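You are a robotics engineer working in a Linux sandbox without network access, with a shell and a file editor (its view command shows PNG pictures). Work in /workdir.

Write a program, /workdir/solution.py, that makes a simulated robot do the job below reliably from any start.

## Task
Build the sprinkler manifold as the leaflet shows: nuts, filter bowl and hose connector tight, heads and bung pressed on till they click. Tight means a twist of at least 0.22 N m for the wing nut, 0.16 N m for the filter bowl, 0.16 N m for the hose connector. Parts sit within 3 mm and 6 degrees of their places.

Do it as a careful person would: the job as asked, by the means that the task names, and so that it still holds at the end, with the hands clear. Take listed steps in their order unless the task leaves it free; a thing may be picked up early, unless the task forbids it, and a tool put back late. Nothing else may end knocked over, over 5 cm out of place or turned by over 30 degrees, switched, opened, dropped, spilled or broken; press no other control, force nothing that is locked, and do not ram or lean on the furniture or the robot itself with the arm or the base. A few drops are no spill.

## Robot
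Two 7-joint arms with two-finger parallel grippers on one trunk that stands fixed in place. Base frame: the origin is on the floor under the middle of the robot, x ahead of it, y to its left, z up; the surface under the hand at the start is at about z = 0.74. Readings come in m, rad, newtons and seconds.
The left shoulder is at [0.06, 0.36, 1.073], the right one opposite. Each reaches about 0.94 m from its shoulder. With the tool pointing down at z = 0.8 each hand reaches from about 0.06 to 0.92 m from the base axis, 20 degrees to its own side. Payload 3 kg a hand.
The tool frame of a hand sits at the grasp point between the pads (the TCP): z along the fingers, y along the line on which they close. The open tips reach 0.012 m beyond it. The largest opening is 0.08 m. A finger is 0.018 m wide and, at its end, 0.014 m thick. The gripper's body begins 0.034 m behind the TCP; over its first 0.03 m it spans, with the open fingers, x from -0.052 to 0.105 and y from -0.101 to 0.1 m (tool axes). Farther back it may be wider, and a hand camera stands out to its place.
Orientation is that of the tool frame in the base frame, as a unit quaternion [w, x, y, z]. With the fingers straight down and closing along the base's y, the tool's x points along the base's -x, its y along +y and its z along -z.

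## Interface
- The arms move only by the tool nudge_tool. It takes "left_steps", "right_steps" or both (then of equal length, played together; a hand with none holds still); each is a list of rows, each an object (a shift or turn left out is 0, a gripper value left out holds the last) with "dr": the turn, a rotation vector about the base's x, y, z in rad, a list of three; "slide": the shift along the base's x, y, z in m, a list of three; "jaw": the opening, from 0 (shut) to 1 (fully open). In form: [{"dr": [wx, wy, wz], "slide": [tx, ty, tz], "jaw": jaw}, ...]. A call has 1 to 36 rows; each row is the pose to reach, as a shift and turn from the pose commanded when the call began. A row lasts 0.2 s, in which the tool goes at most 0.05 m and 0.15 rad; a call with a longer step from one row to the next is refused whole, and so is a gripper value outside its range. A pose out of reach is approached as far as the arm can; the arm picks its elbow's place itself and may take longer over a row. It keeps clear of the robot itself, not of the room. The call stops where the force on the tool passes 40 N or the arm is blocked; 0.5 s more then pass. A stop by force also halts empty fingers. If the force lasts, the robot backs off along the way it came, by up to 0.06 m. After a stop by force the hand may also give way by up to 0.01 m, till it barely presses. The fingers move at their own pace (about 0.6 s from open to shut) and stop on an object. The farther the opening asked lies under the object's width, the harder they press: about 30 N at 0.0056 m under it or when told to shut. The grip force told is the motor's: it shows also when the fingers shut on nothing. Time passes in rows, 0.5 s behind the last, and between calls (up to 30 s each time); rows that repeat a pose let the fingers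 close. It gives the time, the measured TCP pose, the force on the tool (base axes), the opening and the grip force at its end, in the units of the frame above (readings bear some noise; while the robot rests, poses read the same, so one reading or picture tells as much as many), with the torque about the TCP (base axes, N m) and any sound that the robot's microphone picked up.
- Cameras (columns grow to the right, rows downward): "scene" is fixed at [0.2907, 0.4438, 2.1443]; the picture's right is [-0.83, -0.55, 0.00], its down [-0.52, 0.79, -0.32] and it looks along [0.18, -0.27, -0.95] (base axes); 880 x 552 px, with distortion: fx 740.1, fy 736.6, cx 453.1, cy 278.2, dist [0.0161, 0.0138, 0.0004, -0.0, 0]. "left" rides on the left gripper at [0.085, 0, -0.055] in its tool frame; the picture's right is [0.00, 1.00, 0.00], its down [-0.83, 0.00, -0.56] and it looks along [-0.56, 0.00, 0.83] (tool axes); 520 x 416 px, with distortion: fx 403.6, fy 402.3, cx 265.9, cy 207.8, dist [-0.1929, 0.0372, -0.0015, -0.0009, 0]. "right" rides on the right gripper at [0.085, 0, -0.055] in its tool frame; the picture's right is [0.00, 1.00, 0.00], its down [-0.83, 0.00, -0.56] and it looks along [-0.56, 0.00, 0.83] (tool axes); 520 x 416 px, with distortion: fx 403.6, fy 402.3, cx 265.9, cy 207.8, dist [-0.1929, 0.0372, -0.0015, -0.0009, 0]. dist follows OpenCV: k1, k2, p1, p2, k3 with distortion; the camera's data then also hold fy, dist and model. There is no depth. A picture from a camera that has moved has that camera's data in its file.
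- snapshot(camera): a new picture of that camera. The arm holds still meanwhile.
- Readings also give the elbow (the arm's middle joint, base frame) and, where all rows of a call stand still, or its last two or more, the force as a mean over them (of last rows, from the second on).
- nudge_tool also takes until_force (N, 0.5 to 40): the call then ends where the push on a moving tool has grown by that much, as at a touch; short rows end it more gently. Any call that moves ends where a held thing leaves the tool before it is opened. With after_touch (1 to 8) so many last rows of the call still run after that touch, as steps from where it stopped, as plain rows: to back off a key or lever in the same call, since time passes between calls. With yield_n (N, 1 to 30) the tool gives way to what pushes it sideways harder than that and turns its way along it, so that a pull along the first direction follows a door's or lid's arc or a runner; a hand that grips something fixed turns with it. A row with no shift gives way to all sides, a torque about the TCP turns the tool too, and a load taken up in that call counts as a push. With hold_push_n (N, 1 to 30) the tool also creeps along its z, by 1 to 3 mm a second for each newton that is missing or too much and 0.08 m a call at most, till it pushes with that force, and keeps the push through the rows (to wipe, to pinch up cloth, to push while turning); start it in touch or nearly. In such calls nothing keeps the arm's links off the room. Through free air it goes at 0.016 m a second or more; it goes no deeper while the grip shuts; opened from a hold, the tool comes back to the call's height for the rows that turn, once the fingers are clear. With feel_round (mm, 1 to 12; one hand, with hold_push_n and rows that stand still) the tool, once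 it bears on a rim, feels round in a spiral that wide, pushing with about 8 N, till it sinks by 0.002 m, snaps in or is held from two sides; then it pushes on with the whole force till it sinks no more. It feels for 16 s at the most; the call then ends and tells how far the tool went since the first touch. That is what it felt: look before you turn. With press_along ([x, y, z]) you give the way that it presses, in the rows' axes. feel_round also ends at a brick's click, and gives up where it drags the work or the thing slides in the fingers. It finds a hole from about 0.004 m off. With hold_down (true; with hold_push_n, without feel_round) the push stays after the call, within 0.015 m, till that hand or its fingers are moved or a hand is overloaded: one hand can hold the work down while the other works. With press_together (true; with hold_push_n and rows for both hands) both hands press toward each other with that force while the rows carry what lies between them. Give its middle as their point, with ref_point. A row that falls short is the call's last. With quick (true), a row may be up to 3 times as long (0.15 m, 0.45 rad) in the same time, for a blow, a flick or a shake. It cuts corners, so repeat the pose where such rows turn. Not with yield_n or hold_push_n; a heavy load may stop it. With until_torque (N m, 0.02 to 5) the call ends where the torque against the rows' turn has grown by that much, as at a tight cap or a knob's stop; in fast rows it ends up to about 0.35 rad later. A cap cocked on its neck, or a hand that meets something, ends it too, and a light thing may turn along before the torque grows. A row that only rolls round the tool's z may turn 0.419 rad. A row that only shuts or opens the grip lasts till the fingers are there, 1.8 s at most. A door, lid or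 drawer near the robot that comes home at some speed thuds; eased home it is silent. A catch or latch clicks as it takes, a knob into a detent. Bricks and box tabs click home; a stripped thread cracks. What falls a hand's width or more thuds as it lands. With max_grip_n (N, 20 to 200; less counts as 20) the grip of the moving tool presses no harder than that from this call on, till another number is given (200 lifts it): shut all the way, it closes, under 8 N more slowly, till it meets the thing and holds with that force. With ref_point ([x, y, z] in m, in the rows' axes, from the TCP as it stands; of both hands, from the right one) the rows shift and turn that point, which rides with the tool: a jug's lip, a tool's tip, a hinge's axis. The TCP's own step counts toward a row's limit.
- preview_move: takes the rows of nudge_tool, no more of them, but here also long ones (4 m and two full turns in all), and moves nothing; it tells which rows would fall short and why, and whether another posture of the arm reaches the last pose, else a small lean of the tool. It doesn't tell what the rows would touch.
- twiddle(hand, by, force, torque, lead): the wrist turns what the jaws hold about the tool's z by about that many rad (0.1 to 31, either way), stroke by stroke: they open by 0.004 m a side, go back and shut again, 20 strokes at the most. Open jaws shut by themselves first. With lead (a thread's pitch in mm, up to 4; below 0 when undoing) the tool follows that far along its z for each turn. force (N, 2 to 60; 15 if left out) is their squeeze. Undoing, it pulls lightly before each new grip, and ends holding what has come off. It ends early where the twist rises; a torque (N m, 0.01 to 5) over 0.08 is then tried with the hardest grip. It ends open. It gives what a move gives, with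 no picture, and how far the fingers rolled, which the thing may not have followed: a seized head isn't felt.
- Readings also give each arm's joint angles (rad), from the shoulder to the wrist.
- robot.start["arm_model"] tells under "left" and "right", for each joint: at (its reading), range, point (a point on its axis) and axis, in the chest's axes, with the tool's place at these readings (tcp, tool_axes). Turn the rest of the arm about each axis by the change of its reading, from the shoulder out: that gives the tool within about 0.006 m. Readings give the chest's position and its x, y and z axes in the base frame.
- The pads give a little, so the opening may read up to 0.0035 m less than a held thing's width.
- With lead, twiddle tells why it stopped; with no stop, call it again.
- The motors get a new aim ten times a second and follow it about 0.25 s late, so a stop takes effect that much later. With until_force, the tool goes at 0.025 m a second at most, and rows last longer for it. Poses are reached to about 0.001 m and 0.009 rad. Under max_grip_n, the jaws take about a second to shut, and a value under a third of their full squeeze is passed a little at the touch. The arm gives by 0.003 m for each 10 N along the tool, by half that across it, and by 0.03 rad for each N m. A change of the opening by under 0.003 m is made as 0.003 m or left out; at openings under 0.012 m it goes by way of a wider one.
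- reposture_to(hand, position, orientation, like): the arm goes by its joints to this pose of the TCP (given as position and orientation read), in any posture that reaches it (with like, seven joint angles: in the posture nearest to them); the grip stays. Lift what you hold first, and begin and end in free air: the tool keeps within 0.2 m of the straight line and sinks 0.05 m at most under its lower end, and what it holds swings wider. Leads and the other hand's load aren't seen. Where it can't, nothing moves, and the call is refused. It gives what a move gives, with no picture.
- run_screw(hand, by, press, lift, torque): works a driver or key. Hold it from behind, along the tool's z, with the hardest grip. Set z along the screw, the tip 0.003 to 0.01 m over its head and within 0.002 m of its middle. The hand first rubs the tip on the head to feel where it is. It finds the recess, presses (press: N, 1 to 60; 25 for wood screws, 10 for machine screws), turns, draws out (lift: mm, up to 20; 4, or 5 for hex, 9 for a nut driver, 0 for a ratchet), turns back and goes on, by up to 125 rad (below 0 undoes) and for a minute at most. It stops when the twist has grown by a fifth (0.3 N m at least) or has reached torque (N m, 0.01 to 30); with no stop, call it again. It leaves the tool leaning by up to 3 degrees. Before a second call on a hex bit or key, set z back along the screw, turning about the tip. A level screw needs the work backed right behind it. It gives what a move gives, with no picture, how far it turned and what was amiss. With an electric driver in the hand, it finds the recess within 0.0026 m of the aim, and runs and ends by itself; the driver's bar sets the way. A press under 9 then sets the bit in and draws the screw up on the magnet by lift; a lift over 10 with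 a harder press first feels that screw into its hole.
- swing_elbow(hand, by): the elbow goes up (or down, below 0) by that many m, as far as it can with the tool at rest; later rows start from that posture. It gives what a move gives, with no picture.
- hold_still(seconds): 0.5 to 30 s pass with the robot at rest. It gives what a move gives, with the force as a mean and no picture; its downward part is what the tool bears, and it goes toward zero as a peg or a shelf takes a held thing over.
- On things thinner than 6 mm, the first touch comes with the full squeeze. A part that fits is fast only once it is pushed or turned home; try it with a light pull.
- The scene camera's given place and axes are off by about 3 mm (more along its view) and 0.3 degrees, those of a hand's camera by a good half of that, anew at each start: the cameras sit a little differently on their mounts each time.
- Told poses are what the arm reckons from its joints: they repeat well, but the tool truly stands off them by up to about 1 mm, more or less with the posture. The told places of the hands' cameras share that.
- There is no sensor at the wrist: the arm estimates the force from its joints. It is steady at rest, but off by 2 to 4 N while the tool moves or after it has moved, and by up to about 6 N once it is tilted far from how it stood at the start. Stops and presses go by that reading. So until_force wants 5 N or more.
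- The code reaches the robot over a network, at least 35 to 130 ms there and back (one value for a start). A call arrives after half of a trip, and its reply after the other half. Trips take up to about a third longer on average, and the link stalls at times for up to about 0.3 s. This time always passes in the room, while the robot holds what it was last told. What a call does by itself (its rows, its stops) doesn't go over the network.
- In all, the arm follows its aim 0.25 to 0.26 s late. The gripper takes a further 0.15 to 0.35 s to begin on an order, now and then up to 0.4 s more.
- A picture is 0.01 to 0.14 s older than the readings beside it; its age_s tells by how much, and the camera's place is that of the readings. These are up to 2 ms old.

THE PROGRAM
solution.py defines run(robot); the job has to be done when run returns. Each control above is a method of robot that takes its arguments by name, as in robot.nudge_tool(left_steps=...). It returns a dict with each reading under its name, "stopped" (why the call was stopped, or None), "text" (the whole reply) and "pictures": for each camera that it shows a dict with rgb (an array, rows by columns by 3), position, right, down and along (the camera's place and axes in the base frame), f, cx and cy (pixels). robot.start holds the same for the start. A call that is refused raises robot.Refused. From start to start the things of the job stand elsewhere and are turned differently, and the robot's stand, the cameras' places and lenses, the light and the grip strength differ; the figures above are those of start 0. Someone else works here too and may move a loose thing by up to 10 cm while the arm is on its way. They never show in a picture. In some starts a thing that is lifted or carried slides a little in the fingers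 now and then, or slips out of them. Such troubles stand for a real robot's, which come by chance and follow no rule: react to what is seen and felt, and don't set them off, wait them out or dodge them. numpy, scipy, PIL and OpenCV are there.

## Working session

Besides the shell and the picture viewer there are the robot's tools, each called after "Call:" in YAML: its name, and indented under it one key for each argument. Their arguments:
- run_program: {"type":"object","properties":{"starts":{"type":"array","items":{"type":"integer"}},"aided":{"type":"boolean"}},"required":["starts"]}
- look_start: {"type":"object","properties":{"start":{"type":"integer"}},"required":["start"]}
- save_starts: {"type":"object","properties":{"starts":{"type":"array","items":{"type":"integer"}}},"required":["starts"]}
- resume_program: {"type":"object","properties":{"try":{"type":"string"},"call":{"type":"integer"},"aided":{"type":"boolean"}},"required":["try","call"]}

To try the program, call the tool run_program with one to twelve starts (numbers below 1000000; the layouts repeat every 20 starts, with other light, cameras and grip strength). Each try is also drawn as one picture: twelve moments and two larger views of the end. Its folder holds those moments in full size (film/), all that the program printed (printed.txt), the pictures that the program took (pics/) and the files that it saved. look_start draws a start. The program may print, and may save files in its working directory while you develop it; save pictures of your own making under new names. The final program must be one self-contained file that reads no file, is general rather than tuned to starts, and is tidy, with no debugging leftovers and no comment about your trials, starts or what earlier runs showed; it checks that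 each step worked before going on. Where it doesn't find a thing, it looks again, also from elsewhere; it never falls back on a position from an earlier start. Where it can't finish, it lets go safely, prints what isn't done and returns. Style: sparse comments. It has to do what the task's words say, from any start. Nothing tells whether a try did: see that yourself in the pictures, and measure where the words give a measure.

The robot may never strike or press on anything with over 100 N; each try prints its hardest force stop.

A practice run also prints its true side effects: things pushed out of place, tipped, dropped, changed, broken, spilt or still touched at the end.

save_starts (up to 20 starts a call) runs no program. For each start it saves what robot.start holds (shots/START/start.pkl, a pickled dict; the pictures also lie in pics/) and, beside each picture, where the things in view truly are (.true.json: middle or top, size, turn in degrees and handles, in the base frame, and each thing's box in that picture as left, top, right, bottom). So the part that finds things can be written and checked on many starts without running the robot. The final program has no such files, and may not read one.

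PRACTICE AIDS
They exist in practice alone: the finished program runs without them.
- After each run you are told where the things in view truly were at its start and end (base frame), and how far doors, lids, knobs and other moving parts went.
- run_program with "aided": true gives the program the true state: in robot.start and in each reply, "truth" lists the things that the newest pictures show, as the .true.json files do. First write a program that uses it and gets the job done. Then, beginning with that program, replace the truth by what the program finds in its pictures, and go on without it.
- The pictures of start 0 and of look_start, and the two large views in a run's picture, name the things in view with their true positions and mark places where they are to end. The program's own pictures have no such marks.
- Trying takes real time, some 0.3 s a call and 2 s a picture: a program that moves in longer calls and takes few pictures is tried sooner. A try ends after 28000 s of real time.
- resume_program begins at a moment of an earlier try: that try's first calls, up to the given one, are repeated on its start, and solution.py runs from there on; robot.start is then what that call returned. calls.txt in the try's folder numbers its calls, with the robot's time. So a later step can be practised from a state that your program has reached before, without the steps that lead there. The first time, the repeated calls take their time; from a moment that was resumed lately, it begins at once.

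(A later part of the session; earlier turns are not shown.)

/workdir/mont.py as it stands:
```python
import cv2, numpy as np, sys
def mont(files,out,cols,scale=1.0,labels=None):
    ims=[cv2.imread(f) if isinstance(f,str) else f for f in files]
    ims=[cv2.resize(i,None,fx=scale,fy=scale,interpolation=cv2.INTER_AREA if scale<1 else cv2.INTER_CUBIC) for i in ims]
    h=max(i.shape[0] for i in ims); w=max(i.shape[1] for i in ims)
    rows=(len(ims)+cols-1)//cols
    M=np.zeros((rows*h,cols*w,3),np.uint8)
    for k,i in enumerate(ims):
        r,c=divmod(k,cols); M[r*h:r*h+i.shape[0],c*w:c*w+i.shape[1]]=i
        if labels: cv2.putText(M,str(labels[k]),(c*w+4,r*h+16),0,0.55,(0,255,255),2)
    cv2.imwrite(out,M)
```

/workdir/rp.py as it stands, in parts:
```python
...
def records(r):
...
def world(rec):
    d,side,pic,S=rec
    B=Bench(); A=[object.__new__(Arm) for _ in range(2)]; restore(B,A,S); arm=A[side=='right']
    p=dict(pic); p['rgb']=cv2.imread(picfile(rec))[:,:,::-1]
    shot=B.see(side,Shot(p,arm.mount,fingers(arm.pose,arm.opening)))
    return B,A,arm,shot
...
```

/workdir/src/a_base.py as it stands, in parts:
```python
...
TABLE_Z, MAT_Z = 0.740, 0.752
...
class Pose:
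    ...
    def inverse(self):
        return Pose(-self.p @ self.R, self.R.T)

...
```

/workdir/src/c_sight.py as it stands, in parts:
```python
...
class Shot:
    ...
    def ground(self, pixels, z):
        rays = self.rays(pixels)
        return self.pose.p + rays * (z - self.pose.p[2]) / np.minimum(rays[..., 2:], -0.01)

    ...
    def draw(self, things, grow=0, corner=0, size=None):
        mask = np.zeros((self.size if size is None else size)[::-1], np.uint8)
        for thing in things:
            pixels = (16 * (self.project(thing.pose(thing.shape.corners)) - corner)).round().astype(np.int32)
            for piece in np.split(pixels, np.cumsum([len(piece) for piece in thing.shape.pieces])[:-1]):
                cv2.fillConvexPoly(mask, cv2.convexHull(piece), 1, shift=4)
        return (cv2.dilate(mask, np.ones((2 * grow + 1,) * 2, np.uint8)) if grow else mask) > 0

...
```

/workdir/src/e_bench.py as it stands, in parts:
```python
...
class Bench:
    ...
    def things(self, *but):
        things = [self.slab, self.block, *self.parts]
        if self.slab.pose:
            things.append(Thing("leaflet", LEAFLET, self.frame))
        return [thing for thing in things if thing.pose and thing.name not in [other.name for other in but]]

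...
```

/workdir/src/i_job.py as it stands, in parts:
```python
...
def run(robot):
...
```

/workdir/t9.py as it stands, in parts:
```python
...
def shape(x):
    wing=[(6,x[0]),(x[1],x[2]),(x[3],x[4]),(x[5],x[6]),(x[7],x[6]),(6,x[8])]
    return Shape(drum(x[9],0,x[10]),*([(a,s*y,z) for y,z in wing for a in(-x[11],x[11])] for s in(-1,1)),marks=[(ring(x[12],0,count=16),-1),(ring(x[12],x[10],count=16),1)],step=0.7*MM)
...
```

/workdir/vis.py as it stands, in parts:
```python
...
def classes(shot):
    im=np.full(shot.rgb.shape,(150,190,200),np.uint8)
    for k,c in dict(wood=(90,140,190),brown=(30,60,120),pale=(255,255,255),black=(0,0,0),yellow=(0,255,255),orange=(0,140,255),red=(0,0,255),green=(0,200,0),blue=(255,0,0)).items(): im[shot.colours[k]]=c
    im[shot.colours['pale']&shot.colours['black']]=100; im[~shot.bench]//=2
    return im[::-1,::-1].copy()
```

```bash
cd /workdir; sort -n /tmp/mem.txt | head -1; for d in runs/037*; do echo $d; grep -E 'STATE|!!|move|picked|survey|push|seen|STOP|set down' $d/log.txt | sed -E 's/\[[0-9]+\]//g; s/left wing nut //; s/ +/ /g; s/picked ([0-9.]+) ([0-9.]+) .*/g\2/; s/ move (l|r)[a-z]+/\1/; s/set down True.*//; s/ (True|False) [0-9]+$//; s/STATE /\n#/; s/(push [0-9]+ [^ ]+).*/\1/; s/(seen [^]]*\]).*/\1/' | tr '\n' ' ' | sed 's/ \+/ /g'; echo; done
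```

```text
2716
runs/037_start40
 survey: missing [] weak [] move pipe right -6/0 -6/0 8.01 g28.8 push 7 21.7/22 seen 0.65 0.84 [-0.14 -0.39 -0.27] survey: missing [] weak [] #0 90 0 l 38/-10 -6/-10 7.08 g32.5 survey: missing [] weak [] #1 90 -19 r -9/10 -6/10 5.63 !! Trouble('the is not in the grip (13.0 mm)') #2 0 0 #6 0 0 r -49/10 0/10 5.07 g32.5 push 7 1.2/16 push 7 0.3/16 push 7 10.4/16 seen 0.82 0.57 [0.02 0.07 5.04] 
runs/037_start41
 survey: missing [] weak [] move pipe left -4/0 -4/0 8.31 g28.9 push 7 21.9/22 seen 0.66 0.86 [-0.08 -0.14 0.48] #0 90 0 l -19/-10 -184/-10 5.99 g32.6 #1 90 -19 r -5/10 -4/10 6.8 !! Trouble('the is not in the grip (13.1 mm)') #2 90 19 r -11/0 85/0 6.48 g17.8 #3 90 19 r 26/10 -4/10 6.73 g31.5 #4 90 18 r -4/0 -4/0 8.43 g31.3 #5 90 18 l -3/-20 5/11 6.39 g31.2 #6 90 -19 r -11/35 120/-45 4.28 !! the is not in the grip (0.0 mm) 
runs/037_start42
 survey: missing [] weak [] move pipe right 183/0 5/0 7.37 g28.9 push 7 22.6/22 seen 0.62 0.86 [-0.31 0.43 -1.82] #0 90 0 r 40/0 5/0 6.84 g32.6 #1 90 18 r 4/10 5/10 5.95 !! Trouble('the is not in the grip (13.3 mm)') #2 0 0 #6 0 0 r 39/0 15/0 7.29 g32.6 push 7 0.3/16 push 7 0.2/16 push 7 9.5/16 seen 0.82 0.43 [0.1 0.11 5.2 ] 
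runs/037_start47
 survey: missing ['medium riser', 'long riser'] weak [('short riser', 0.56)] move pipe left 0/0 0/0 8.09 g28.8 push 7 21.6/22 seen 0.67 0.85 [0.35 0.1 0.79] #0 90 1 l 60/-10 0/-10 7.09 g32.5 #1 90 19 r 1/10 0/10 6.32 !! Trouble('the is not in the grip (13.0 mm)') !! Trouble('the is not where it was') survey: missing ['left wing nut', 'medium riser', 'long riser'] weak [('short riser', 0.56)] survey: missing ['left wing nut'] weak [('short riser', 0.56), ('medium riser', 0.58)] survey: missing ['left wing nut', 'short riser', 'medium riser', 'long riser'] weak [] !! Trouble('the was not found') survey: missing ['left wing nut', 'short riser', 'medium riser', 'long riser'] weak [] survey: missing ['short riser', 'medium riser', 'long riser'] weak [('left wing nut', 0.58)] !! Trouble('the is not where it was') survey: missing ['left wing nut', 'short riser', 'medium riser', 'long riser'] weak [] survey: missing ['left wing nut', 'short riser', 'medium riser', 'long riser'] weak [] survey: missing ['left wing nut', 'short riser', 'medium riser', 'long riser'] weak [] !! Trouble('the was not found') survey: missing ['left wing nut', 'short riser', 'medium riser', 'long riser'] weak [] survey: missing ['left wing nut', 'short riser', 'medium riser', 'long riser'] weak [] survey: missing ['left wing nut', 'short riser', 'medium riser', 'long riser'] weak [] !! the was not found 
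runs/037_start49
 survey: missing [] weak [] move pipe left 2/0 2/0 7.74 g28.8 push 7 21.9/22 seen 0.64 0.87 [-0.1 0.38 0.23] #0 90 1 l 4/0 -87/0 6.26 g17.7 #1 90 20 l -117/10 -177/10 6.86 g31.3 #2 90 20 l -89/0 -87/0 6.18 g17.7 #3 90 20 l 5/0 2/0 8.23 g31.3 #4 90 20 l 2/10 2/10 6.4 !! Trouble('the is not in the grip (13.0 mm)') #5 90 -19 l 17/10 -87/10 4.93 g17.7 #6 90 -19 l -1/10 -90/-48 3.94 !! the is not in the grip (0.0 mm) 
runs/037_start51
 survey: missing [] weak [('pipe', 0.58)] move pipe left 0/10 0/10 7.06 g28.8 !! the pipe slipped out of the hand call 39 survey: missing [] weak [] move pipe left -1/10 0/10 7.06 g28.8 push 7 21.9/22 seen 0.66 0.85 [0.02 0.31 0.03] #0 90 20 l 55/0 0/0 7.92 g31.3 #1 90 21 r 0/10 0/10 6.58 g31.0 #2 90 20 r 90/0 90/0 4.53 g17.6 #3 90 20 r 4/0 0/0 8.51 g31.3 #4 90 20 r 0/10 0/10 6.58 !! Trouble('the is not in the grip (0.0 mm)') !! Trouble('the is not where it was') survey: missing [] weak [('left wing nut', 0.61)] !! the is not where it was 
runs/037_start54
 survey: missing [] weak [] move pipe left -183/10 -1/10 7.26 g28.9 push 7 21.6/22 seen 0.64 0.82 [ 0.18 -0.37 0.09] #0 90 0 l 87/0 -1/0 7.53 g32.7 #1 90 19 r -1/10 -1/10 6.9 g31.5 #2 90 19 r 88/0 88/0 4.55 g17.9 #3 90 19 r 2/20 -1/20 5.17 !! Trouble('the is not in the grip (6.1 mm)') #4 0 0 #6 0 0 l 48/10 0/10 5.79 g32.7 push 7 1.4/16 push 7 1.8/16 push 7 -0.2/16 push 7 0.8/16 push 7 -0.4/16 push 7 9.8/16 seen 0.86 0.47 [-0.1 0.11 5.47] 
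runs/037_start57
 survey: missing [] weak [] move pipe right -5/10 -5/10 7.01 g28.7 push 7 21.7/22 seen 0.64 0.81 [ 0.17 -0.44 -0.41] #0 90 -1 l 32/0 -185/0 7.15 g32.8 #1 90 -20 l -4/10 -5/10 7.29 !! Trouble('the is not in the grip (13.7 mm)') #2 121 0 !! StopIteration() #3 121 0 !! StopIteration() #4 121 0 !! StopIteration() #5 121 0 !! StopIteration() #6 121 0 !! there is no room to handle the left wing nut 
```

```bash
cd /workdir
for s in 40 42 54; do grep -A40 'STATE 6' runs/037_start$s/log.txt | grep -E 'hover|picked|hold|stud|push' | sed -E 's/ +/ /g; s/(hold [^]]*\]).*/\1/' | tr '\n' ' ' | sed -E 's/(\[[0-9]+\] hold)/\n\1/g'; echo; done; ./py rp.py 037_start54 | tail -c 200
```

```text
[112] hover 0.76 [0.56 1. ] [-0.6 -0.04 -0.11] [116] picked 0.71 32.5 [ 0.04 0.16 -0.44] 
[118] hold 0.8 [ 0.14 -0.29 0.09]  stud 0.83 [-0.24 0.12 0. ]  push 7 1.2/16 [0.12 0.3 ]  
[123] hold 0.81 [-0.09 0.04 -0.07]  stud 0.8 [-0.01 0.03 0. ]  push 7 0.3/16 [0.02 0.52] [1.2 0. ] 
[128] hold 0.79 [0.06 0.25 0.02]  stud 0.83 [ 0.08 -0.05 0. ]  push 7 10.4/16 [ 0.02 -0.29] [-1.2 0. ] 
[91] hover 0.65 [0.57 1. ] [ 0.14 -0.81 -0.13] [95] picked 0.6 32.6 [-0.02 0.06 0.26] 
[97] hold 0.81 [ 0.12 -0.1 0.09]  stud 0.84 [ 0.19 -0.26 0. ]  push 7 0.3/16 [0.02 0.27]  
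[102] hold 0.79 [-0.11 -0. -0.1 ]  stud 0.83 [ 0.05 -0.06 0. ]  push 7 0.2/16 [0.61 0.08] [1.2 0. ] 
[107] hold 0.73 [-0. -0.09 -0.03]  stud 0.87 [ 0.02 -0.04 0. ]  push 7 9.5/16 [ 0.07 -0.1 ] [-1.2 0. ] 
[127] hover 0.68 [0.49 1. ] [-0.46 0.63 0.07] [131] picked 0.61 32.7 [0.22 0.08 0.48] 
[133] hold 0.77 [0.31 0.12 0.22]  stud 0.82 [ 0.42 -0.15 0. ]  push 7 1.4/16 [ 0.63 -0.61]  
[138] hold 0.76 [ 0.16 -0.07 0.09]  stud 0.88 [0.16 0. 0. ]  push 7 1.8/16 [0.19 0.15] [1.2 0. ] 
[143] hold 0.6 [-0.18 -0.19 -0.17]  stud 0.84 [ 0.13 -0.03 0. ]  push 7 -0.2/16 [ 0.1 -0.81] [-1.2 0. ] 
[148] hold 0.61 [-0.19 0.19 -0.17]  stud 0.83 [0.03 0.05 0. ]  push 7 0.8/16 [-0.19 -0.33] [2.4 0. ] 
[153] hold 0.61 [-0.06 0.03 -0.09]  stud 0.83 [0.02 0.02 0. ]  push 7 -0.4/16 [-0.58 -0.27] [-2.4 0. ] 
[158] hold 0.54 [-0.17 0.21 -0.16]  stud 0.82 [ 0.01 -0.09 0. ]  push 7 9.8/16 [-0.11 -0.68] [0. 1.2] 
, 92: 'r', 94: 'r', 101: 'r', 103: 'r', 105: 'r', 114: 'r', 116: 'r', 118: 'r', 120: 'r', 122: 'r', 124: 'r', 127: 'l', 131: 'l', 133: 'l', 138: 'l', 143: 'l', 148: 'l', 153: 'l', 158: 'l', 164: 'l'}
```

```bash
cd /workdir && cat > pv.py <<'EOF'
"""./py pv.py thing crop mode RUN:call,call RUN:call ... """
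import sys,subprocess,cv2
from dev import mont
ims=[]
for a in sys.argv[4:]:
    r,c=a.split(':')
    for k in c.split(','):
        subprocess.run(['./py','rp.py',r if '_' not in r else r.replace('_','_start'),k,*sys.argv[1:4]],check=True); ims.append(cv2.imread('v/a.png'))
mont(ims,'v/a.png',max(1,1700//ims[0].shape[1]),1,['']*len(ims))
EOF
./py pv.py "left wing nut" 100 o 037_40:116,118 037_42:95,97 037_54:131,133,143,158
```

```text
(no output)
```

View /workdir/v/a.png

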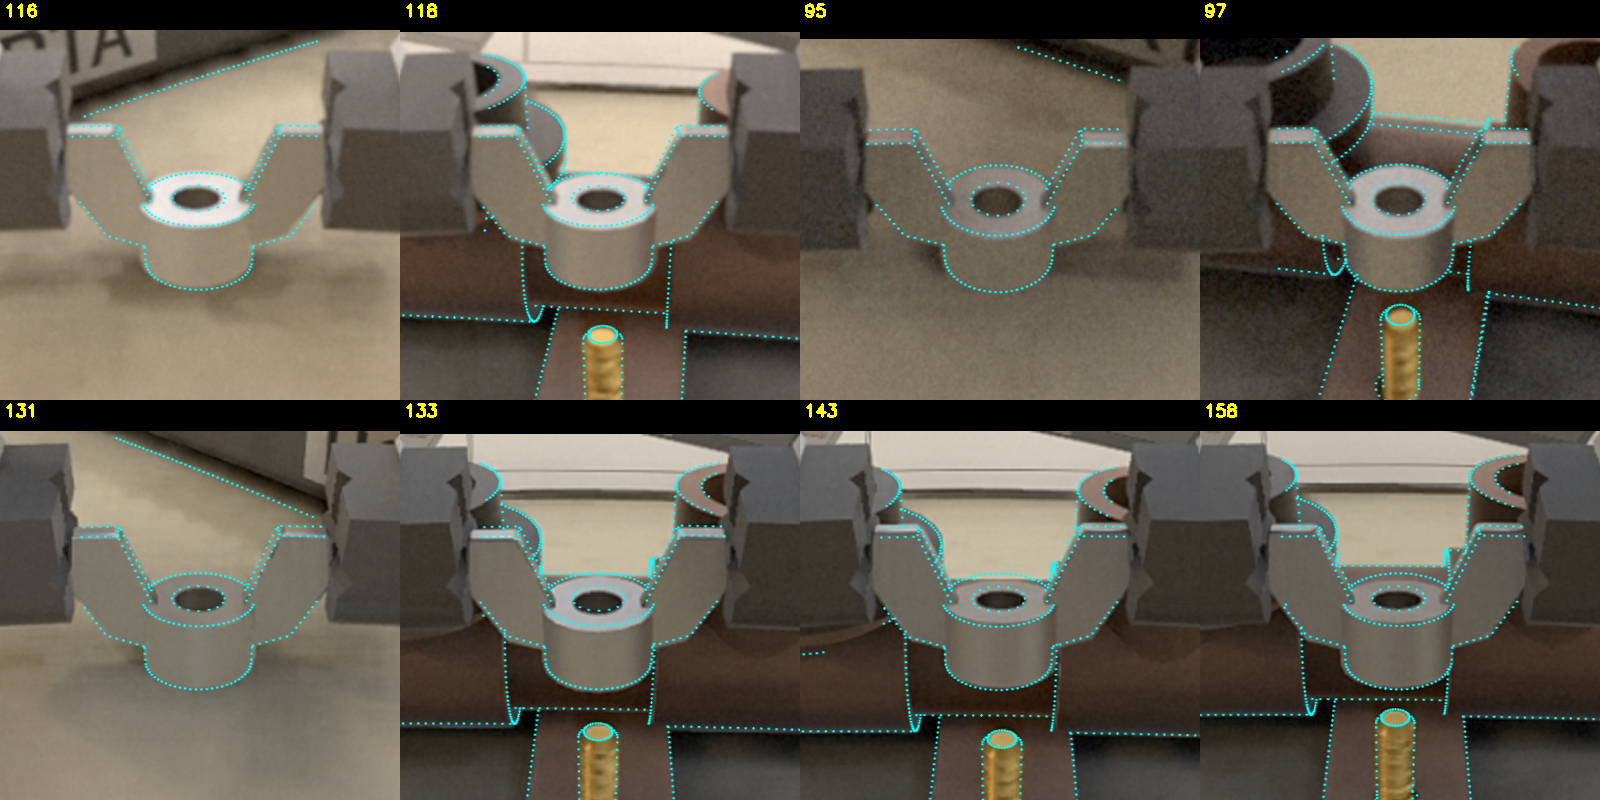

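```bash
cd /workdir && sed -n 1,30p runs/037_start47/log.txt | cut -c1-150; grep -A8 'STATE 4' runs/037_start51/log.txt | cut -c1-200;  ./py pv.py "" 0 oc 037_47:12,14,72,74
```

```text
[2][4][7][9][11] calib right [-0.72 -0.5   1.54] 0.74
[14][16][19][21][23] calib left [0.64 0.48 0.3 ] 0.71
[26][28] survey: missing ['medium riser', 'long riser'] weak [('short riser', 0.56)]
== pipe call 28 t 58.7 cpu 31
[30][32] inspect pipe [(0.74, 0, -90, [1.0, -148.0, 23.0])]
 move pipe left 0/0 0/0 8.09 True 0
[34]  hover 0.67 [0.78 0.67] [-0.08  0.16  0.11]
[38]  picked 0.6 28.8 [ 0.41 -0.26 -0.08]
[40]  hold 0.68 [ 0.03  0.01 -0.18] 0.68 [ 0.24  0.04 -0.43] 0.02 [0.81 0.42]
  push 7 21.6/22 [0.75 0.06] 
[46]  seen 0.67 0.85 [0.35 0.1  0.79] -89.85 t 110.3
== left wing nut call 46 t 110.3 cpu 34
[49][51] inspect left wing nut [(0.81, 90, -120, [-398.0, -162.0, 7.0])]
STATE 0 90 1
 move left wing nut left 60/-10 0/-10 7.09 False 90
[53]  hover 0.6 [0.76 1.  ] [-0.22  0.48  0.09]
[57]  picked 0.65 32.5 [-0.34  0.07 -0.07]
[59]  hold 0.68 [-0.2  -0.36 -0.17] 0.68 [ 0.05 -0.36 -0.32] 0.47 [0.81 0.84]
  set down True 0.25
[65][67] inspect left wing nut [(0.78, 90, -179, [-2.0, -120.0, 7.0])]
STATE 1 90 19
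 move left wing nut right 1/10 0/10 6.32 False 90
[70]  hover 0.78 [0.45 1.  ] [-0.26  1.12 -0.1 ]
!! Trouble('the left wing nut is not in the grip (13.0 mm)')
[79][81] inspect left wing nut []
!! Trouble('the left wing nut is not where it was')
[85][87][90][92] survey: missing ['left wing nut', 'medium riser', 'long riser'] weak [('short riser', 0.56)]
[94][96][99][101] survey: missing ['left wing nut'] weak [('short riser', 0.56), ('medium riser', 0.58)]
[103][105][107][110][112][114]  astray short riser [np.float64(0.06521739130434782)]
  astray medium riser [np.float64(0.3157894736842105), np.float64(0.0)]
STATE 4 90 20
 move left wing nut right 0/10 0/10 6.58 False 90
[149]  hover 0.67 [0.74 1.  ] [-0.08 -0.06 -0.02]
!! Trouble('the left wing nut is not in the grip (0.0 mm)')
[158][160] inspect left wing nut []
!! Trouble('the left wing nut is not where it was')
[164][166][169][171] survey: missing [] weak [('left wing nut', 0.61)]
[173][175] inspect left wing nut []
!! the left wing nut is not where it wasTraceback (most recent call last):
  File "/workdir/rp.py", line 32, in <module>
    B,A,arm,shot=world(R[k])
                       ~^^^
KeyError: 12
Traceback (most recent call last):
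  File "/workdir/pv.py", line 8, in <module>
    subprocess.run(['./py','rp.py',r if '_' not in r else r.replace('_','_start'),k,*sys.argv[1:4]],check=True); ims.append(cv2.imread('v/a.png'))
    ~~~~~~~~~~~~~~^^^^^^^^^^^^^^^^^^^^^^^^^^^^^^^^^^^^^^^^^^^^^^^^^^^^^^^^^^^^^^^^^^^^^^^^^^^^^^^^^^^^^^^^^^^^^
subprocess.CalledProcessError: Command '['./py', 'rp.py', '037_start47', '12', '', '0', 'oc']' returned non-zero exit status 1.
```

```bash
cd /workdir && ./py - <<'EOF'
from rp import *
ims=[]
for r,k in (('037_start47',14),('037_start47',16),('037_start47',79),('037_start47',81),('037_start51',173),('037_start51',175)):
    B,A,arm,shot=world(records(r)[k]); ims+=[shot.rgb[::-1,::-1,::-1].copy(),classes(shot)]
mont(ims,'v/a.png',4,0.8,['']*12)
EOF
```

```text
(no output)
```

View /workdir/v/a.png

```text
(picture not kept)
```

```bash
cd /workdir && cat > /tmp/t.py <<'EOF'
from rp import *
for r,k in (('037_start47',14),('037_start47',79),('037_start51',173)):
    B,A,arm,shot=world(records(r)[k])
    grid=np.stack(np.meshgrid(*[np.arange(n) for n in shot.size]),-1).astype(float)
    u,v,_=B.frame.inverse()(shot.ground(grid,MAT_Z)).transpose(2,0,1)
    soft=cv2.GaussianBlur(shot.rgb.astype(np.float32),(0,0),0.8)
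    m=(abs(u)<.43)&(abs(v)<.18)&~shot.draw(B.things()+shot.blinds,5); b=soft[m]
    out=[]
    for lo in range(50,260,20):
        s=b[(b[:,2]>=lo)&(b[:,2]<lo+20)]
        if len(s)>100: x=np.median(s,0); out.append('%d:%s r%.3f b%.3f'%(len(s),x.astype(int),*np.log((x[[0,2]]+8)/(x[1]+8))))
    x=np.median(soft[shot.draw([B.slab])&~shot.draw([B.pipe]+shot.blinds,5)],0)
    print(r,k,B.tints,' | '.join(out),'slab',x,np.log((x[[0,2]]+8)/(x[1]+8)))
o=[]
for f in sorted(glob.glob('shots/*/pics/*_left.png')+glob.glob('shots/*/pics/*_right.png')+glob.glob('runs/037*/pics/000_[lr]*.png')):
    im=cv2.imread(f); o.append((int(np.percentile(im[...,2],85)),int(np.percentile(im[...,0],85))))
print(sorted(o))
EOF
./py /tmp/t.py
```

```text
037_start47 14 {'left': array([203.08058, 197.53589, 174.22218], dtype=float32), 'right': array([262.79483, 262.7594 , 233.75523], dtype=float32)} 1013:[109  83  58] r0.259 b-0.318 | 1507:[93 88 84] r0.051 b-0.045 | 886:[163 131 103] r0.205 b-0.230 | 2953:[194 153 121] r0.228 b-0.223 | 4033:[203 176 139] r0.133 b-0.223 | 4980:[222 198 159] r0.111 b-0.209 | 5224:[245 219 181] r0.105 b-0.187 | 11156:[254 242 202] r0.045 b-0.178 | 35013:[254 254 223] r0.000 b-0.128 | 11650:[254 254 232] r-0.000 b-0.089 | 405:[137 204 254] r-0.377 b0.214 slab [187.43288 176.97086 167.90746] [ 0.05501873 -0.05024024]
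037_start47 79 {'left': array([198.51462, 193.08484, 170.38301], dtype=float32), 'right': array([262.75616, 262.20993, 219.60057], dtype=float32)} 143:[85 75 60] r0.121 b-0.193 | 274:[113  99  81] r0.122 b-0.182 | 319:[137 121  99] r0.118 b-0.185 | 834:[163 143 124] r0.123 b-0.135 | 1455:[201 176 142] r0.127 b-0.203 | 3588:[220 197 160] r0.106 b-0.198 | 3370:[245 220 181] r0.105 b-0.185 | 36419:[254 247 204] r0.029 b-0.183 | 46794:[254 254 218] r0.000 b-0.149 | 14369:[254 254 236] r-0.000 b-0.074 slab [125.2069  116.36987 106.59574] [ 0.06864364 -0.0818493 ]
037_start51 173 {'left': array([197.63338, 172.3251 , 136.70287], dtype=float32), 'right': array([227.40288, 194.76997, 153.50156], dtype=float32)} 1469:[101  86  64] r0.150 b-0.259 | 5465:[126 107  81] r0.149 b-0.253 | 7089:[150 130  99] r0.134 b-0.252 | 52068:[182 157 123] r0.138 b-0.233 | 34221:[195 170 133] r0.132 b-0.229 slab [72.93694  65.095245 55.99444 ] [ 0.101907   -0.13296711]
[(143, 118), (148, 106), (150, 114), (160, 105), (161, 114), (162, 109), (167, 127), (168, 131), (170, 113), (173, 126), (176, 114), (176, 117), (178, 127), (179, 143), (181, 136), (182, 142), (182, 143), (183, 135), (185, 119), (186, 137), (189, 132), (190, 137), (191, 130), (191, 138), (191, 140), (191, 143), (192, 146), (193, 134), (193, 147), (194, 140), (194, 140), (194, 141), (194, 148), (196, 133), (196, 146), (196, 148), (196, 161), (198, 141), (202, 149), (203, 132), (206, 177), (211, 153), (211, 161), (213, 137), (213, 144), (216, 167), (218, 152), (218, 157), (220, 162), (222, 175), (223, 184), (227, 160), (233, 181), (239, 189), (255, 194), (255, 218)]
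```

```bash
cd /workdir && ls && wc -l src/* && cat build.sh && cat src/a_base.py src/b_shapes.py
```

```text
build.sh
c1.py
cal.pkl
cfg.json
cp.py
dev.py
e1.py
e2.py
e3.py
ed.py
last.sh
lib0.py
mem.sh
mont.py
old
pics
pv.py
py
rp.py
runs
shots
show.py
solution.py
src
start0
t1.py
t10.py
t11.py
t12.py
t13.py
t2.py
t3.py
t4.py
t5.py
t6.py
t7.py
t8.py
t9.py
v
vis.py
x0.py
x1.py
x2.py
x3.py
x4.py
x5.py
  137 src/a_base.py
  206 src/b_shapes.py
  184 src/c_sight.py
  166 src/d_find.py
  126 src/e_bench.py
   59 src/f_room.py
  133 src/g_arm.py
  289 src/h_plan.py
  519 src/i_job.py
   82 src/z_dev.py
 1901 total
#!/bin/bash
# ./build.sh [final] ; cfg.json: {"resume": path, "stop": part name}
cd /workdir
if [ "$1" == final ]; then cat src/[a-y]_*.py | grep -v '#DEV$' | sed -E 's/^    (.*)  #DEVINDENT$/\1/' > solution.py
else cat src/*.py > solution.py; echo "${1:-{\}}" > cfg.json; fi
python3 -c "compile(open('solution.py').read(),'s','exec')"
"""Builds the sprinkler manifold in the order of its leaflet."""
from dataclasses import dataclass, replace
from functools import cached_property, partial
from itertools import combinations, islice

import cv2
import numpy as np
from scipy.ndimage import gaussian_filter1d
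from scipy.spatial import ConvexHull
from scipy.spatial.transform import Rotation

MM = 0.001
UP = np.array([0.0, 0.0, 1.0])
DOWNWARD = np.diag([-1.0, 1.0, -1.0])
TABLE_Z, MAT_Z = 0.740, 0.752
CAMERA_AT = np.array([0.085, 0.0, -0.055])
CAMERA_ALONG = np.array([-0.56, 0.0, 0.83])
SEARCH = [(ahead, aside) for aside in (0, 1.2, -1.2) for ahead in (0, 1.2, -1.2, 2.4, -2.4)]
FORK_GAP, FORK_HEIGHT = 9.5 * MM, 11.5 * MM


class Trouble(Exception):
    """A step did not work out."""


def note(*a):  #DEV
    print(*[np.round(x, 2) if isinstance(x, (np.ndarray, float, tuple)) else x for x in a], file=LOG, flush=True)  #DEV
LOG = None  #DEV
np.set_printoptions(suppress=True, linewidth=250)  #DEV
# ---------------------------------------------------------------- geometry (metres and degrees)

def turn(vector):
    return Rotation.from_rotvec(vector).as_matrix()


def rotvec(matrix):
    return Rotation.from_matrix(matrix).as_rotvec()


def norm(v):
    return np.linalg.norm(v, axis=-1)


def unit(v):
    return v / np.maximum(norm(v), 1e-12)[..., None]


def wrap(degrees, period=360.0):
    return (degrees + period / 2) % period - period / 2


def heading(v):
    return np.degrees(np.arctan2(v[..., 1], v[..., 0]))


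def level(yaw):
    yaw = np.radians(yaw)
    return np.stack([np.cos(yaw), np.sin(yaw), 0 * yaw], -1)


def about_z(yaw):
    return turn(np.multiply.outer(np.radians(yaw), UP))


def attitude(yaw, tilt):
    """Axes whose z is tilted toward the yaw and whose y stays level."""
    return about_z(yaw) @ turn([0, np.radians(tilt), 0])


class Pose:
    def __init__(self, p=(0.0, 0.0, 0.0), R=np.eye(3)):
        self.p, self.R = np.array(p, float), np.array(R, float)

    def __call__(self, points):
        return np.asarray(points, float) @ self.R.T + self.p

    def __mul__(self, other):
        return Pose(self(other.p), self.R @ other.R)

    def inverse(self):
        return Pose(-self.p @ self.R, self.R.T)

    def shifted(self, by):
        return Pose(self.p + by, self.R)

    @property
    def axis(self):
        return self.R[:, 2]

    @property
    def yaw(self):
        return heading(self.R[:, 1]) - 90

    @property
    def tilt(self):
        return np.degrees(np.arccos(np.clip(self.R[2, 2], -1, 1)))


def stance(p, yaw, pitch=0.0):
    """A tool pose as x, y, z, unwrapped yaw and the level vector by which the fingers lean.

    A positive pitch points the fingers along the yaw and lowers the camera.
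    """
    yaw, pitch = np.broadcast_arrays(np.array(yaw, float), pitch)
    lean = level(yaw)[..., :2] * pitch[..., None]
    return np.concatenate([np.broadcast_to(p, yaw.shape + (3,)), yaw[..., None], lean], -1)


def tool_axes(s):
    return turn(np.radians(np.stack([s[..., 5], -s[..., 4], 0 * s[..., 3]], -1))) @ about_z(s[..., 3]) @ DOWNWARD


def tool_pose(s):
    return Pose(s[:3], tool_axes(s))


def moved(s, by):
    return s + np.r_[by, 0, 0, 0]


def reaching(point, pad, yaw, pitch):
    """Stances that bring a point of the tool to a point of the room."""
    s = stance(point, yaw, pitch)
    s[..., :3] -= tool_axes(s) @ pad
    return s


def between(stations, step, angle):
    """Stances from the first station (left out) through the others."""
    path = []
    for a, b in zip(stations, stations[1:]):
        way = b - a
        count = int(np.ceil(max(norm(way[:3]) / step, (abs(way[3]) + norm(way[4:])) / angle, 1e-6)))
        path += [a + way * k / count for k in range(1, count + 1)]


# ---------------------------------------------------------------- shapes (drawn in mm)

def ring(radius, z, x=0.0, y=0.0, count=32):
    a = (np.arange(count) + 0.5) * 2 * np.pi / count
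    return np.column_stack([x + radius * np.cos(a), y + radius * np.sin(a), np.full(count, float(z))])


def drum(radius, bottom, top, *more, x=0.0, y=0.0):
    return np.vstack([ring(r, z, x, y) for r, z in ((radius, bottom), (radius, top), *more)])


def barrel(radius, left, right, height):
    return drum(radius, left, right)[:, [2, 1, 0]] + [0, 0, height]


def brick(xs, ys, zs):
    return np.array([(x, y, z) for x in xs for y in ys for z in zs], float)


def thinned(points, cell):
    return points[np.unique((points / cell).round(), axis=0, return_index=True)[1]]


class Shape:
    """A union of convex pieces; marks are level circles drawn on them, such as bores."""

    def __init__(self, *pieces, marks=(), step=1.5 * MM):
        self.pieces = [np.array(piece, float) * MM for piece in pieces]
        self.marks, self.step = marks, step
        self.hulls = [ConvexHull(piece) for piece in self.pieces]
        self.planes = [np.unique(hull.equations.round(7), axis=0) for hull in self.hulls]
        self.corners = np.vstack(self.pieces)
        self.middle = (self.corners.min(0) + self.corners.max(0)) / 2
        self.radius = norm(self.corners - self.middle).max()
        self.height = self.corners[:, 2].max()

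    @cached_property
    def edges(self):
        """Points on the edges, each with its direction and the normals of its two faces."""
        edges = []
        for hull in self.hulls:
            normals = hull.equations[:, :3]
            for i, (corners, others) in enumerate(zip(hull.simplices, hull.neighbors)):
                for k, j in enumerate(others):
                    if j > i and normals[i] @ normals[j] < 0.9999:
                        a, b = hull.points[np.delete(corners, k)]
                        count, way = int(np.ceil(norm(b - a) / self.step)), unit(b - a)
                        edges += [(a + (b - a) * (n + 0.5) / count, way, normals[i], normals[j]) for n in range(count)]
        for mark, facing in self.marks:
            for a, b in zip(mark * MM, np.roll(mark, 1, 0) * MM):
                edges.append(((a + b) / 2, unit(b - a), facing * UP, facing * UP))
        edges = np.array(edges)
        depth = np.min([(edges[:, 0] @ e[:, :3].T + e[:, 3]).max(1) for e in self.planes], 0)
        return edges[depth > -0.3 * MM]

    @cached_property
    def skin(self):
        points = []
        for hull in self.hulls:
            for a, b, c in hull.points[hull.simplices]:
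                count = int(max(norm(b - a), norm(c - a), norm(c - b)) / (3 * self.step)) + 1
                m, n = np.triu_indices(count + 1)
                points.append(a + (np.outer(m, b - a) + np.outer(count - n, c - a)) / count)
        return np.vstack([thinned(np.vstack(points), 3 * self.step), thinned(self.corners, 2 * MM)])

    def squeezed(self, across, share):
        M = np.eye(3) + (share - 1) * np.outer(across, across)
        return Shape(*(piece @ M / MM for piece in self.pieces), marks=[(mark @ M, side) for mark, side in self.marks])

    def outline(self, eye):
        """Points and directions of the edges that face the eye."""
        view = eye - self.edges[:, 0]
        first, second = ((view * self.edges[:, k]).sum(1) > 0 for k in (2, 3))
        cosine = (self.edges[:, 2] * self.edges[:, 3]).sum(1)
        crease = (cosine < 0.75) | (cosine > 0.99995)
        return self.edges[(first != second) | (crease & first), :2].transpose(1, 0, 2)

    def hides(self, points, eye, margin):
        hidden = np.zeros(len(points), bool)
        way = eye - points
        near = norm(np.cross(self.middle - points, unit(way))) < self.radius + abs(margin)
        if near.any():
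            for e in self.planes:
                gap, slope = points[near] @ e[:, :3].T + e[:, 3] - margin, way[near] @ e[:, :3].T
                cross = -gap / np.where(np.abs(slope) < 1e-9, 1e-9, slope)
                enter = np.where(slope < -1e-9, cross, 0).max(1).clip(0)
                hidden[near] |= enter < np.where(slope < -1e-9, 1, cross).min(1).clip(None, 1)
        return hidden


PORTS = dict(connector=-138, filter=-80, long=-20, short=35, medium=90, bung=140)
RISERS = dict(short=(80, "green"), medium=(100, "blue"), long=(120, "red"))
PORT_TOP, SLAB_TOP, STUD_TOP, LUG_TOP = 46, 25, 47, 6
STUD_X, STUD_Y, LUG_Y = 46, -35.7, -36
WING = [(6, 2.7), (12.2, 4.8), (16.9, 12.6), (15.8, 19), (9.9, 19), (6, 9.5)]

STUD = Shape(drum(2.9, -8, 15, (2.1, 16)), step=0.5 * MM)
SLAB = Shape(brick((-169.7, 169.7), (-54.7, 54.7), (0, SLAB_TOP - 1.4)),
             *(STUD.corners / MM + (x, STUD_Y, SLAB_TOP + LUG_TOP) for x in (-STUD_X, STUD_X)))
PIPE = Shape(barrel(12.5, -150, 150, 16),
             *(barrel(15.5, x - 17.5, x + 17.5, 16) for x in PORTS.values()),
             *(drum(14.5, 15, PORT_TOP, x=x) for name, x in PORTS.items() if name != "filter"),
             drum(23, 31, 35.6, x=PORTS["filter"]), drum(16.6, 25, PORT_TOP, x=PORTS["filter"]),
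             *(brick((x - 12, x + 12), (-48, 0), (0, LUG_TOP)) for x in (-STUD_X, STUD_X)),
             marks=[(ring(12.3 if name == "filter" else 10.3, PORT_TOP, x), 1) for name, x in PORTS.items()]
             + [(ring(3.6, LUG_TOP, x, LUG_Y, 16), 1) for x in (-STUD_X, STUD_X)])
NUT = Shape(drum(7.3, 0, 9.5), *([(x, s * y, z) for y, z in WING for x in (-1.5, 1.5)] for s in (-1, 1)),
            marks=[(ring(3.5, 0, count=16), -1), (ring(3.5, 9.5, count=16), 1)], step=MM)
SCREEN = Shape(drum(11.8, 0, 53, (10.8, 54)))
BOWL = Shape(drum(21, 0, 60, (17, 64)), marks=[(ring(17.3, 0), -1)])
CONNECTOR = Shape(drum(10, 0, 14), drum(16, 13, 26), drum(8, 25, 44, (6.5, 48)))
BUNG = Shape(drum(10, 0, 14), drum(14.5, 13, 24.5, (13, 26)))
GROMMET = Shape(drum(10, 0, 14), drum(14.5, 13, 23), marks=[(ring(6.2, 23), 1), (ring(6.2, 0), -1)])
HEAD = Shape(drum(8.5, 0, 14), drum(13, 13, 22, (4, 26)), marks=[(ring(4.6, 0), -1)])
BLOCK = Shape(brick((-85, 85), (-25, 25), (0, 24)))

# These three are drawn round the slab's middle.
MAT = Shape(brick((-450, 450), (-202, 386), (-12, 0)))
TABLE = Shape(brick((-750, 750), (-222, 500), (-40, -12)))
LEAFLET = Shape([(x, y, z) for x in (-214, 214) for y, z in ((166, 0), (316, 274), (330, 0))])

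FINGER = Shape(brick((-9, 9), (0, 14.5), (-6, 12)),
               np.vstack([brick((-9, 9), (6, 14.5), (6,)), brick((-10.5, 10.5), (11, 25.5), (-22, -34))]))
HAND = Shape(np.vstack([brick((-21, 21), (-102, 102), (-34,)), brick((-32, 32), (-102, 102), (-95,))]),
             brick((-53, -28), (-18, 18), (-46, -82)),
             brick((-13, 13), (-13, 13), (-13, 13)) @ turn([0, -0.594, 0]).T + [92, 0, -65],
             np.vstack([brick((22, 32), (-6, 6), (-88,)), brick((85, 95), (-6, 6), (-60,)), [(85, 0, -75)]]),
             drum(46, -95, -160), step=2 * MM)


def riser_shape(length):
    return Shape(drum(5.75, 0, 19), drum(12, 18, 26), drum(6.75, 25, length - 9), drum(4.4, length - 10, length))


class Thing:
    def __init__(self, name, shape, pose=None, colour=None):
        self.name, self.shape, self.pose, self.colour = name, shape, pose, colour

    @property
    def centre(self):
        return self.pose(self.shape.middle)

    @property
    def bottom(self):
        return self.pose(self.shape.corners)[:, 2].min()

    def at(self, pose, shape=None):
        twin = object.__new__(type(self))
        twin.__dict__.update(self.__dict__, pose=pose, shape=shape or self.shape)
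        return twin


class Part(Thing):
    """A loose part. Lengths are given in mm.

    seat: its foot's place on the pipe; rim: the height of what it goes into or over.
    grip, side_grip: the height on its axis and the width at which it is taken standing and lying.
    rise: how far the fingers may reach below the grip; lying: its tilt on its side.
    slack: the tilt from which it rights itself; pitch: the most that the hand may lean to mount it.
    push: the force that takes it home.
    """

    def __init__(self, name, shape, colour, seat, rim, grip, rise=9, side_grip=None, lying=90, slack=0,
                 pitch=32, push=0):
        super().__init__(name, shape, None, colour)
        self.seat, self.rim, self.rise = np.array(seat) * MM, rim * MM, rise * MM
        self.grip, self.side_grip = np.array(grip) * MM, np.array(side_grip or grip) * MM
        self.lying, self.slack, self.pitch, self.push = lying, slack, pitch, push
        self.round = shape not in (NUT, PIPE)
        self.handle = Pose([PORTS["long"] * MM, 0, 0], about_z(90)) if shape is PIPE else Pose()
        self.mounted = self.clicked = self.done = False

    @property
    def toppled(self):
        """Whether this is a wing nut that has sunk onto a wing."""
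        return self.shape is NUT and (abs(self.pose.R[2, 1]) > 0.15 or 100 < self.pose.tilt < 140)


def parts_in_order():
    def port(name, z):
        return PORTS[name], 0, z

    parts = [Part("pipe", PIPE, "brown", (0, 0, 0), STUD_TOP - SLAB_TOP, (39.5, 29), rise=6.5)]
    parts += [Part(f"{side} wing nut", NUT, "pale", (x, STUD_Y, LUG_TOP), STUD_TOP - SLAB_TOP, (14.5, 33),
                   rise=7.5, slack=32)
              for side, x in (("left", -STUD_X), ("right", STUD_X))]
    parts += [Part("filter screen", SCREEN, "yellow", port("filter", 36), PORT_TOP, (45, 23.5), slack=8),
              Part("filter bowl", BOWL, "black", port("filter", 36), PORT_TOP, (50, 42), side_grip=(45, 42), slack=12),
              Part("bung", BUNG, "pale", port("bung", 32.4), PORT_TOP, (20, 28), rise=5.5, slack=12, push=34),
              Part("hose connector", CONNECTOR, "orange", port("connector", 32), PORT_TOP, (38, 16),
                   side_grip=(19.5, 31), slack=10)]
    parts += [Part(f"{name} riser's grommet", GROMMET, "black", port(name, 33), PORT_TOP, (19, 29), rise=4.5,
                   lying=79, slack=12, push=28) for name in RISERS]
    parts += [Part(f"{name} riser", riser_shape(length), "pale", port(name, 37), 56, (length - 24, 13.5),
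                   lying=90 + np.degrees(5.25 / (length - 35)), pitch=56, push=30)
              for name, (length, _) in RISERS.items()]
    parts += [Part(f"{colour} head", HEAD, colour, port(name, length + 28), length + 37, (17.5, 25),
                   lying=75, slack=10, pitch=48, push=32) for name, (length, colour) in RISERS.items()]
    return parts


def fingers(tool, opening):
    return [Thing("finger", FINGER, tool * Pose([0, side * opening / 2, 0], about_z(90 - 90 * side)))
            for side in (1, -1)]
```

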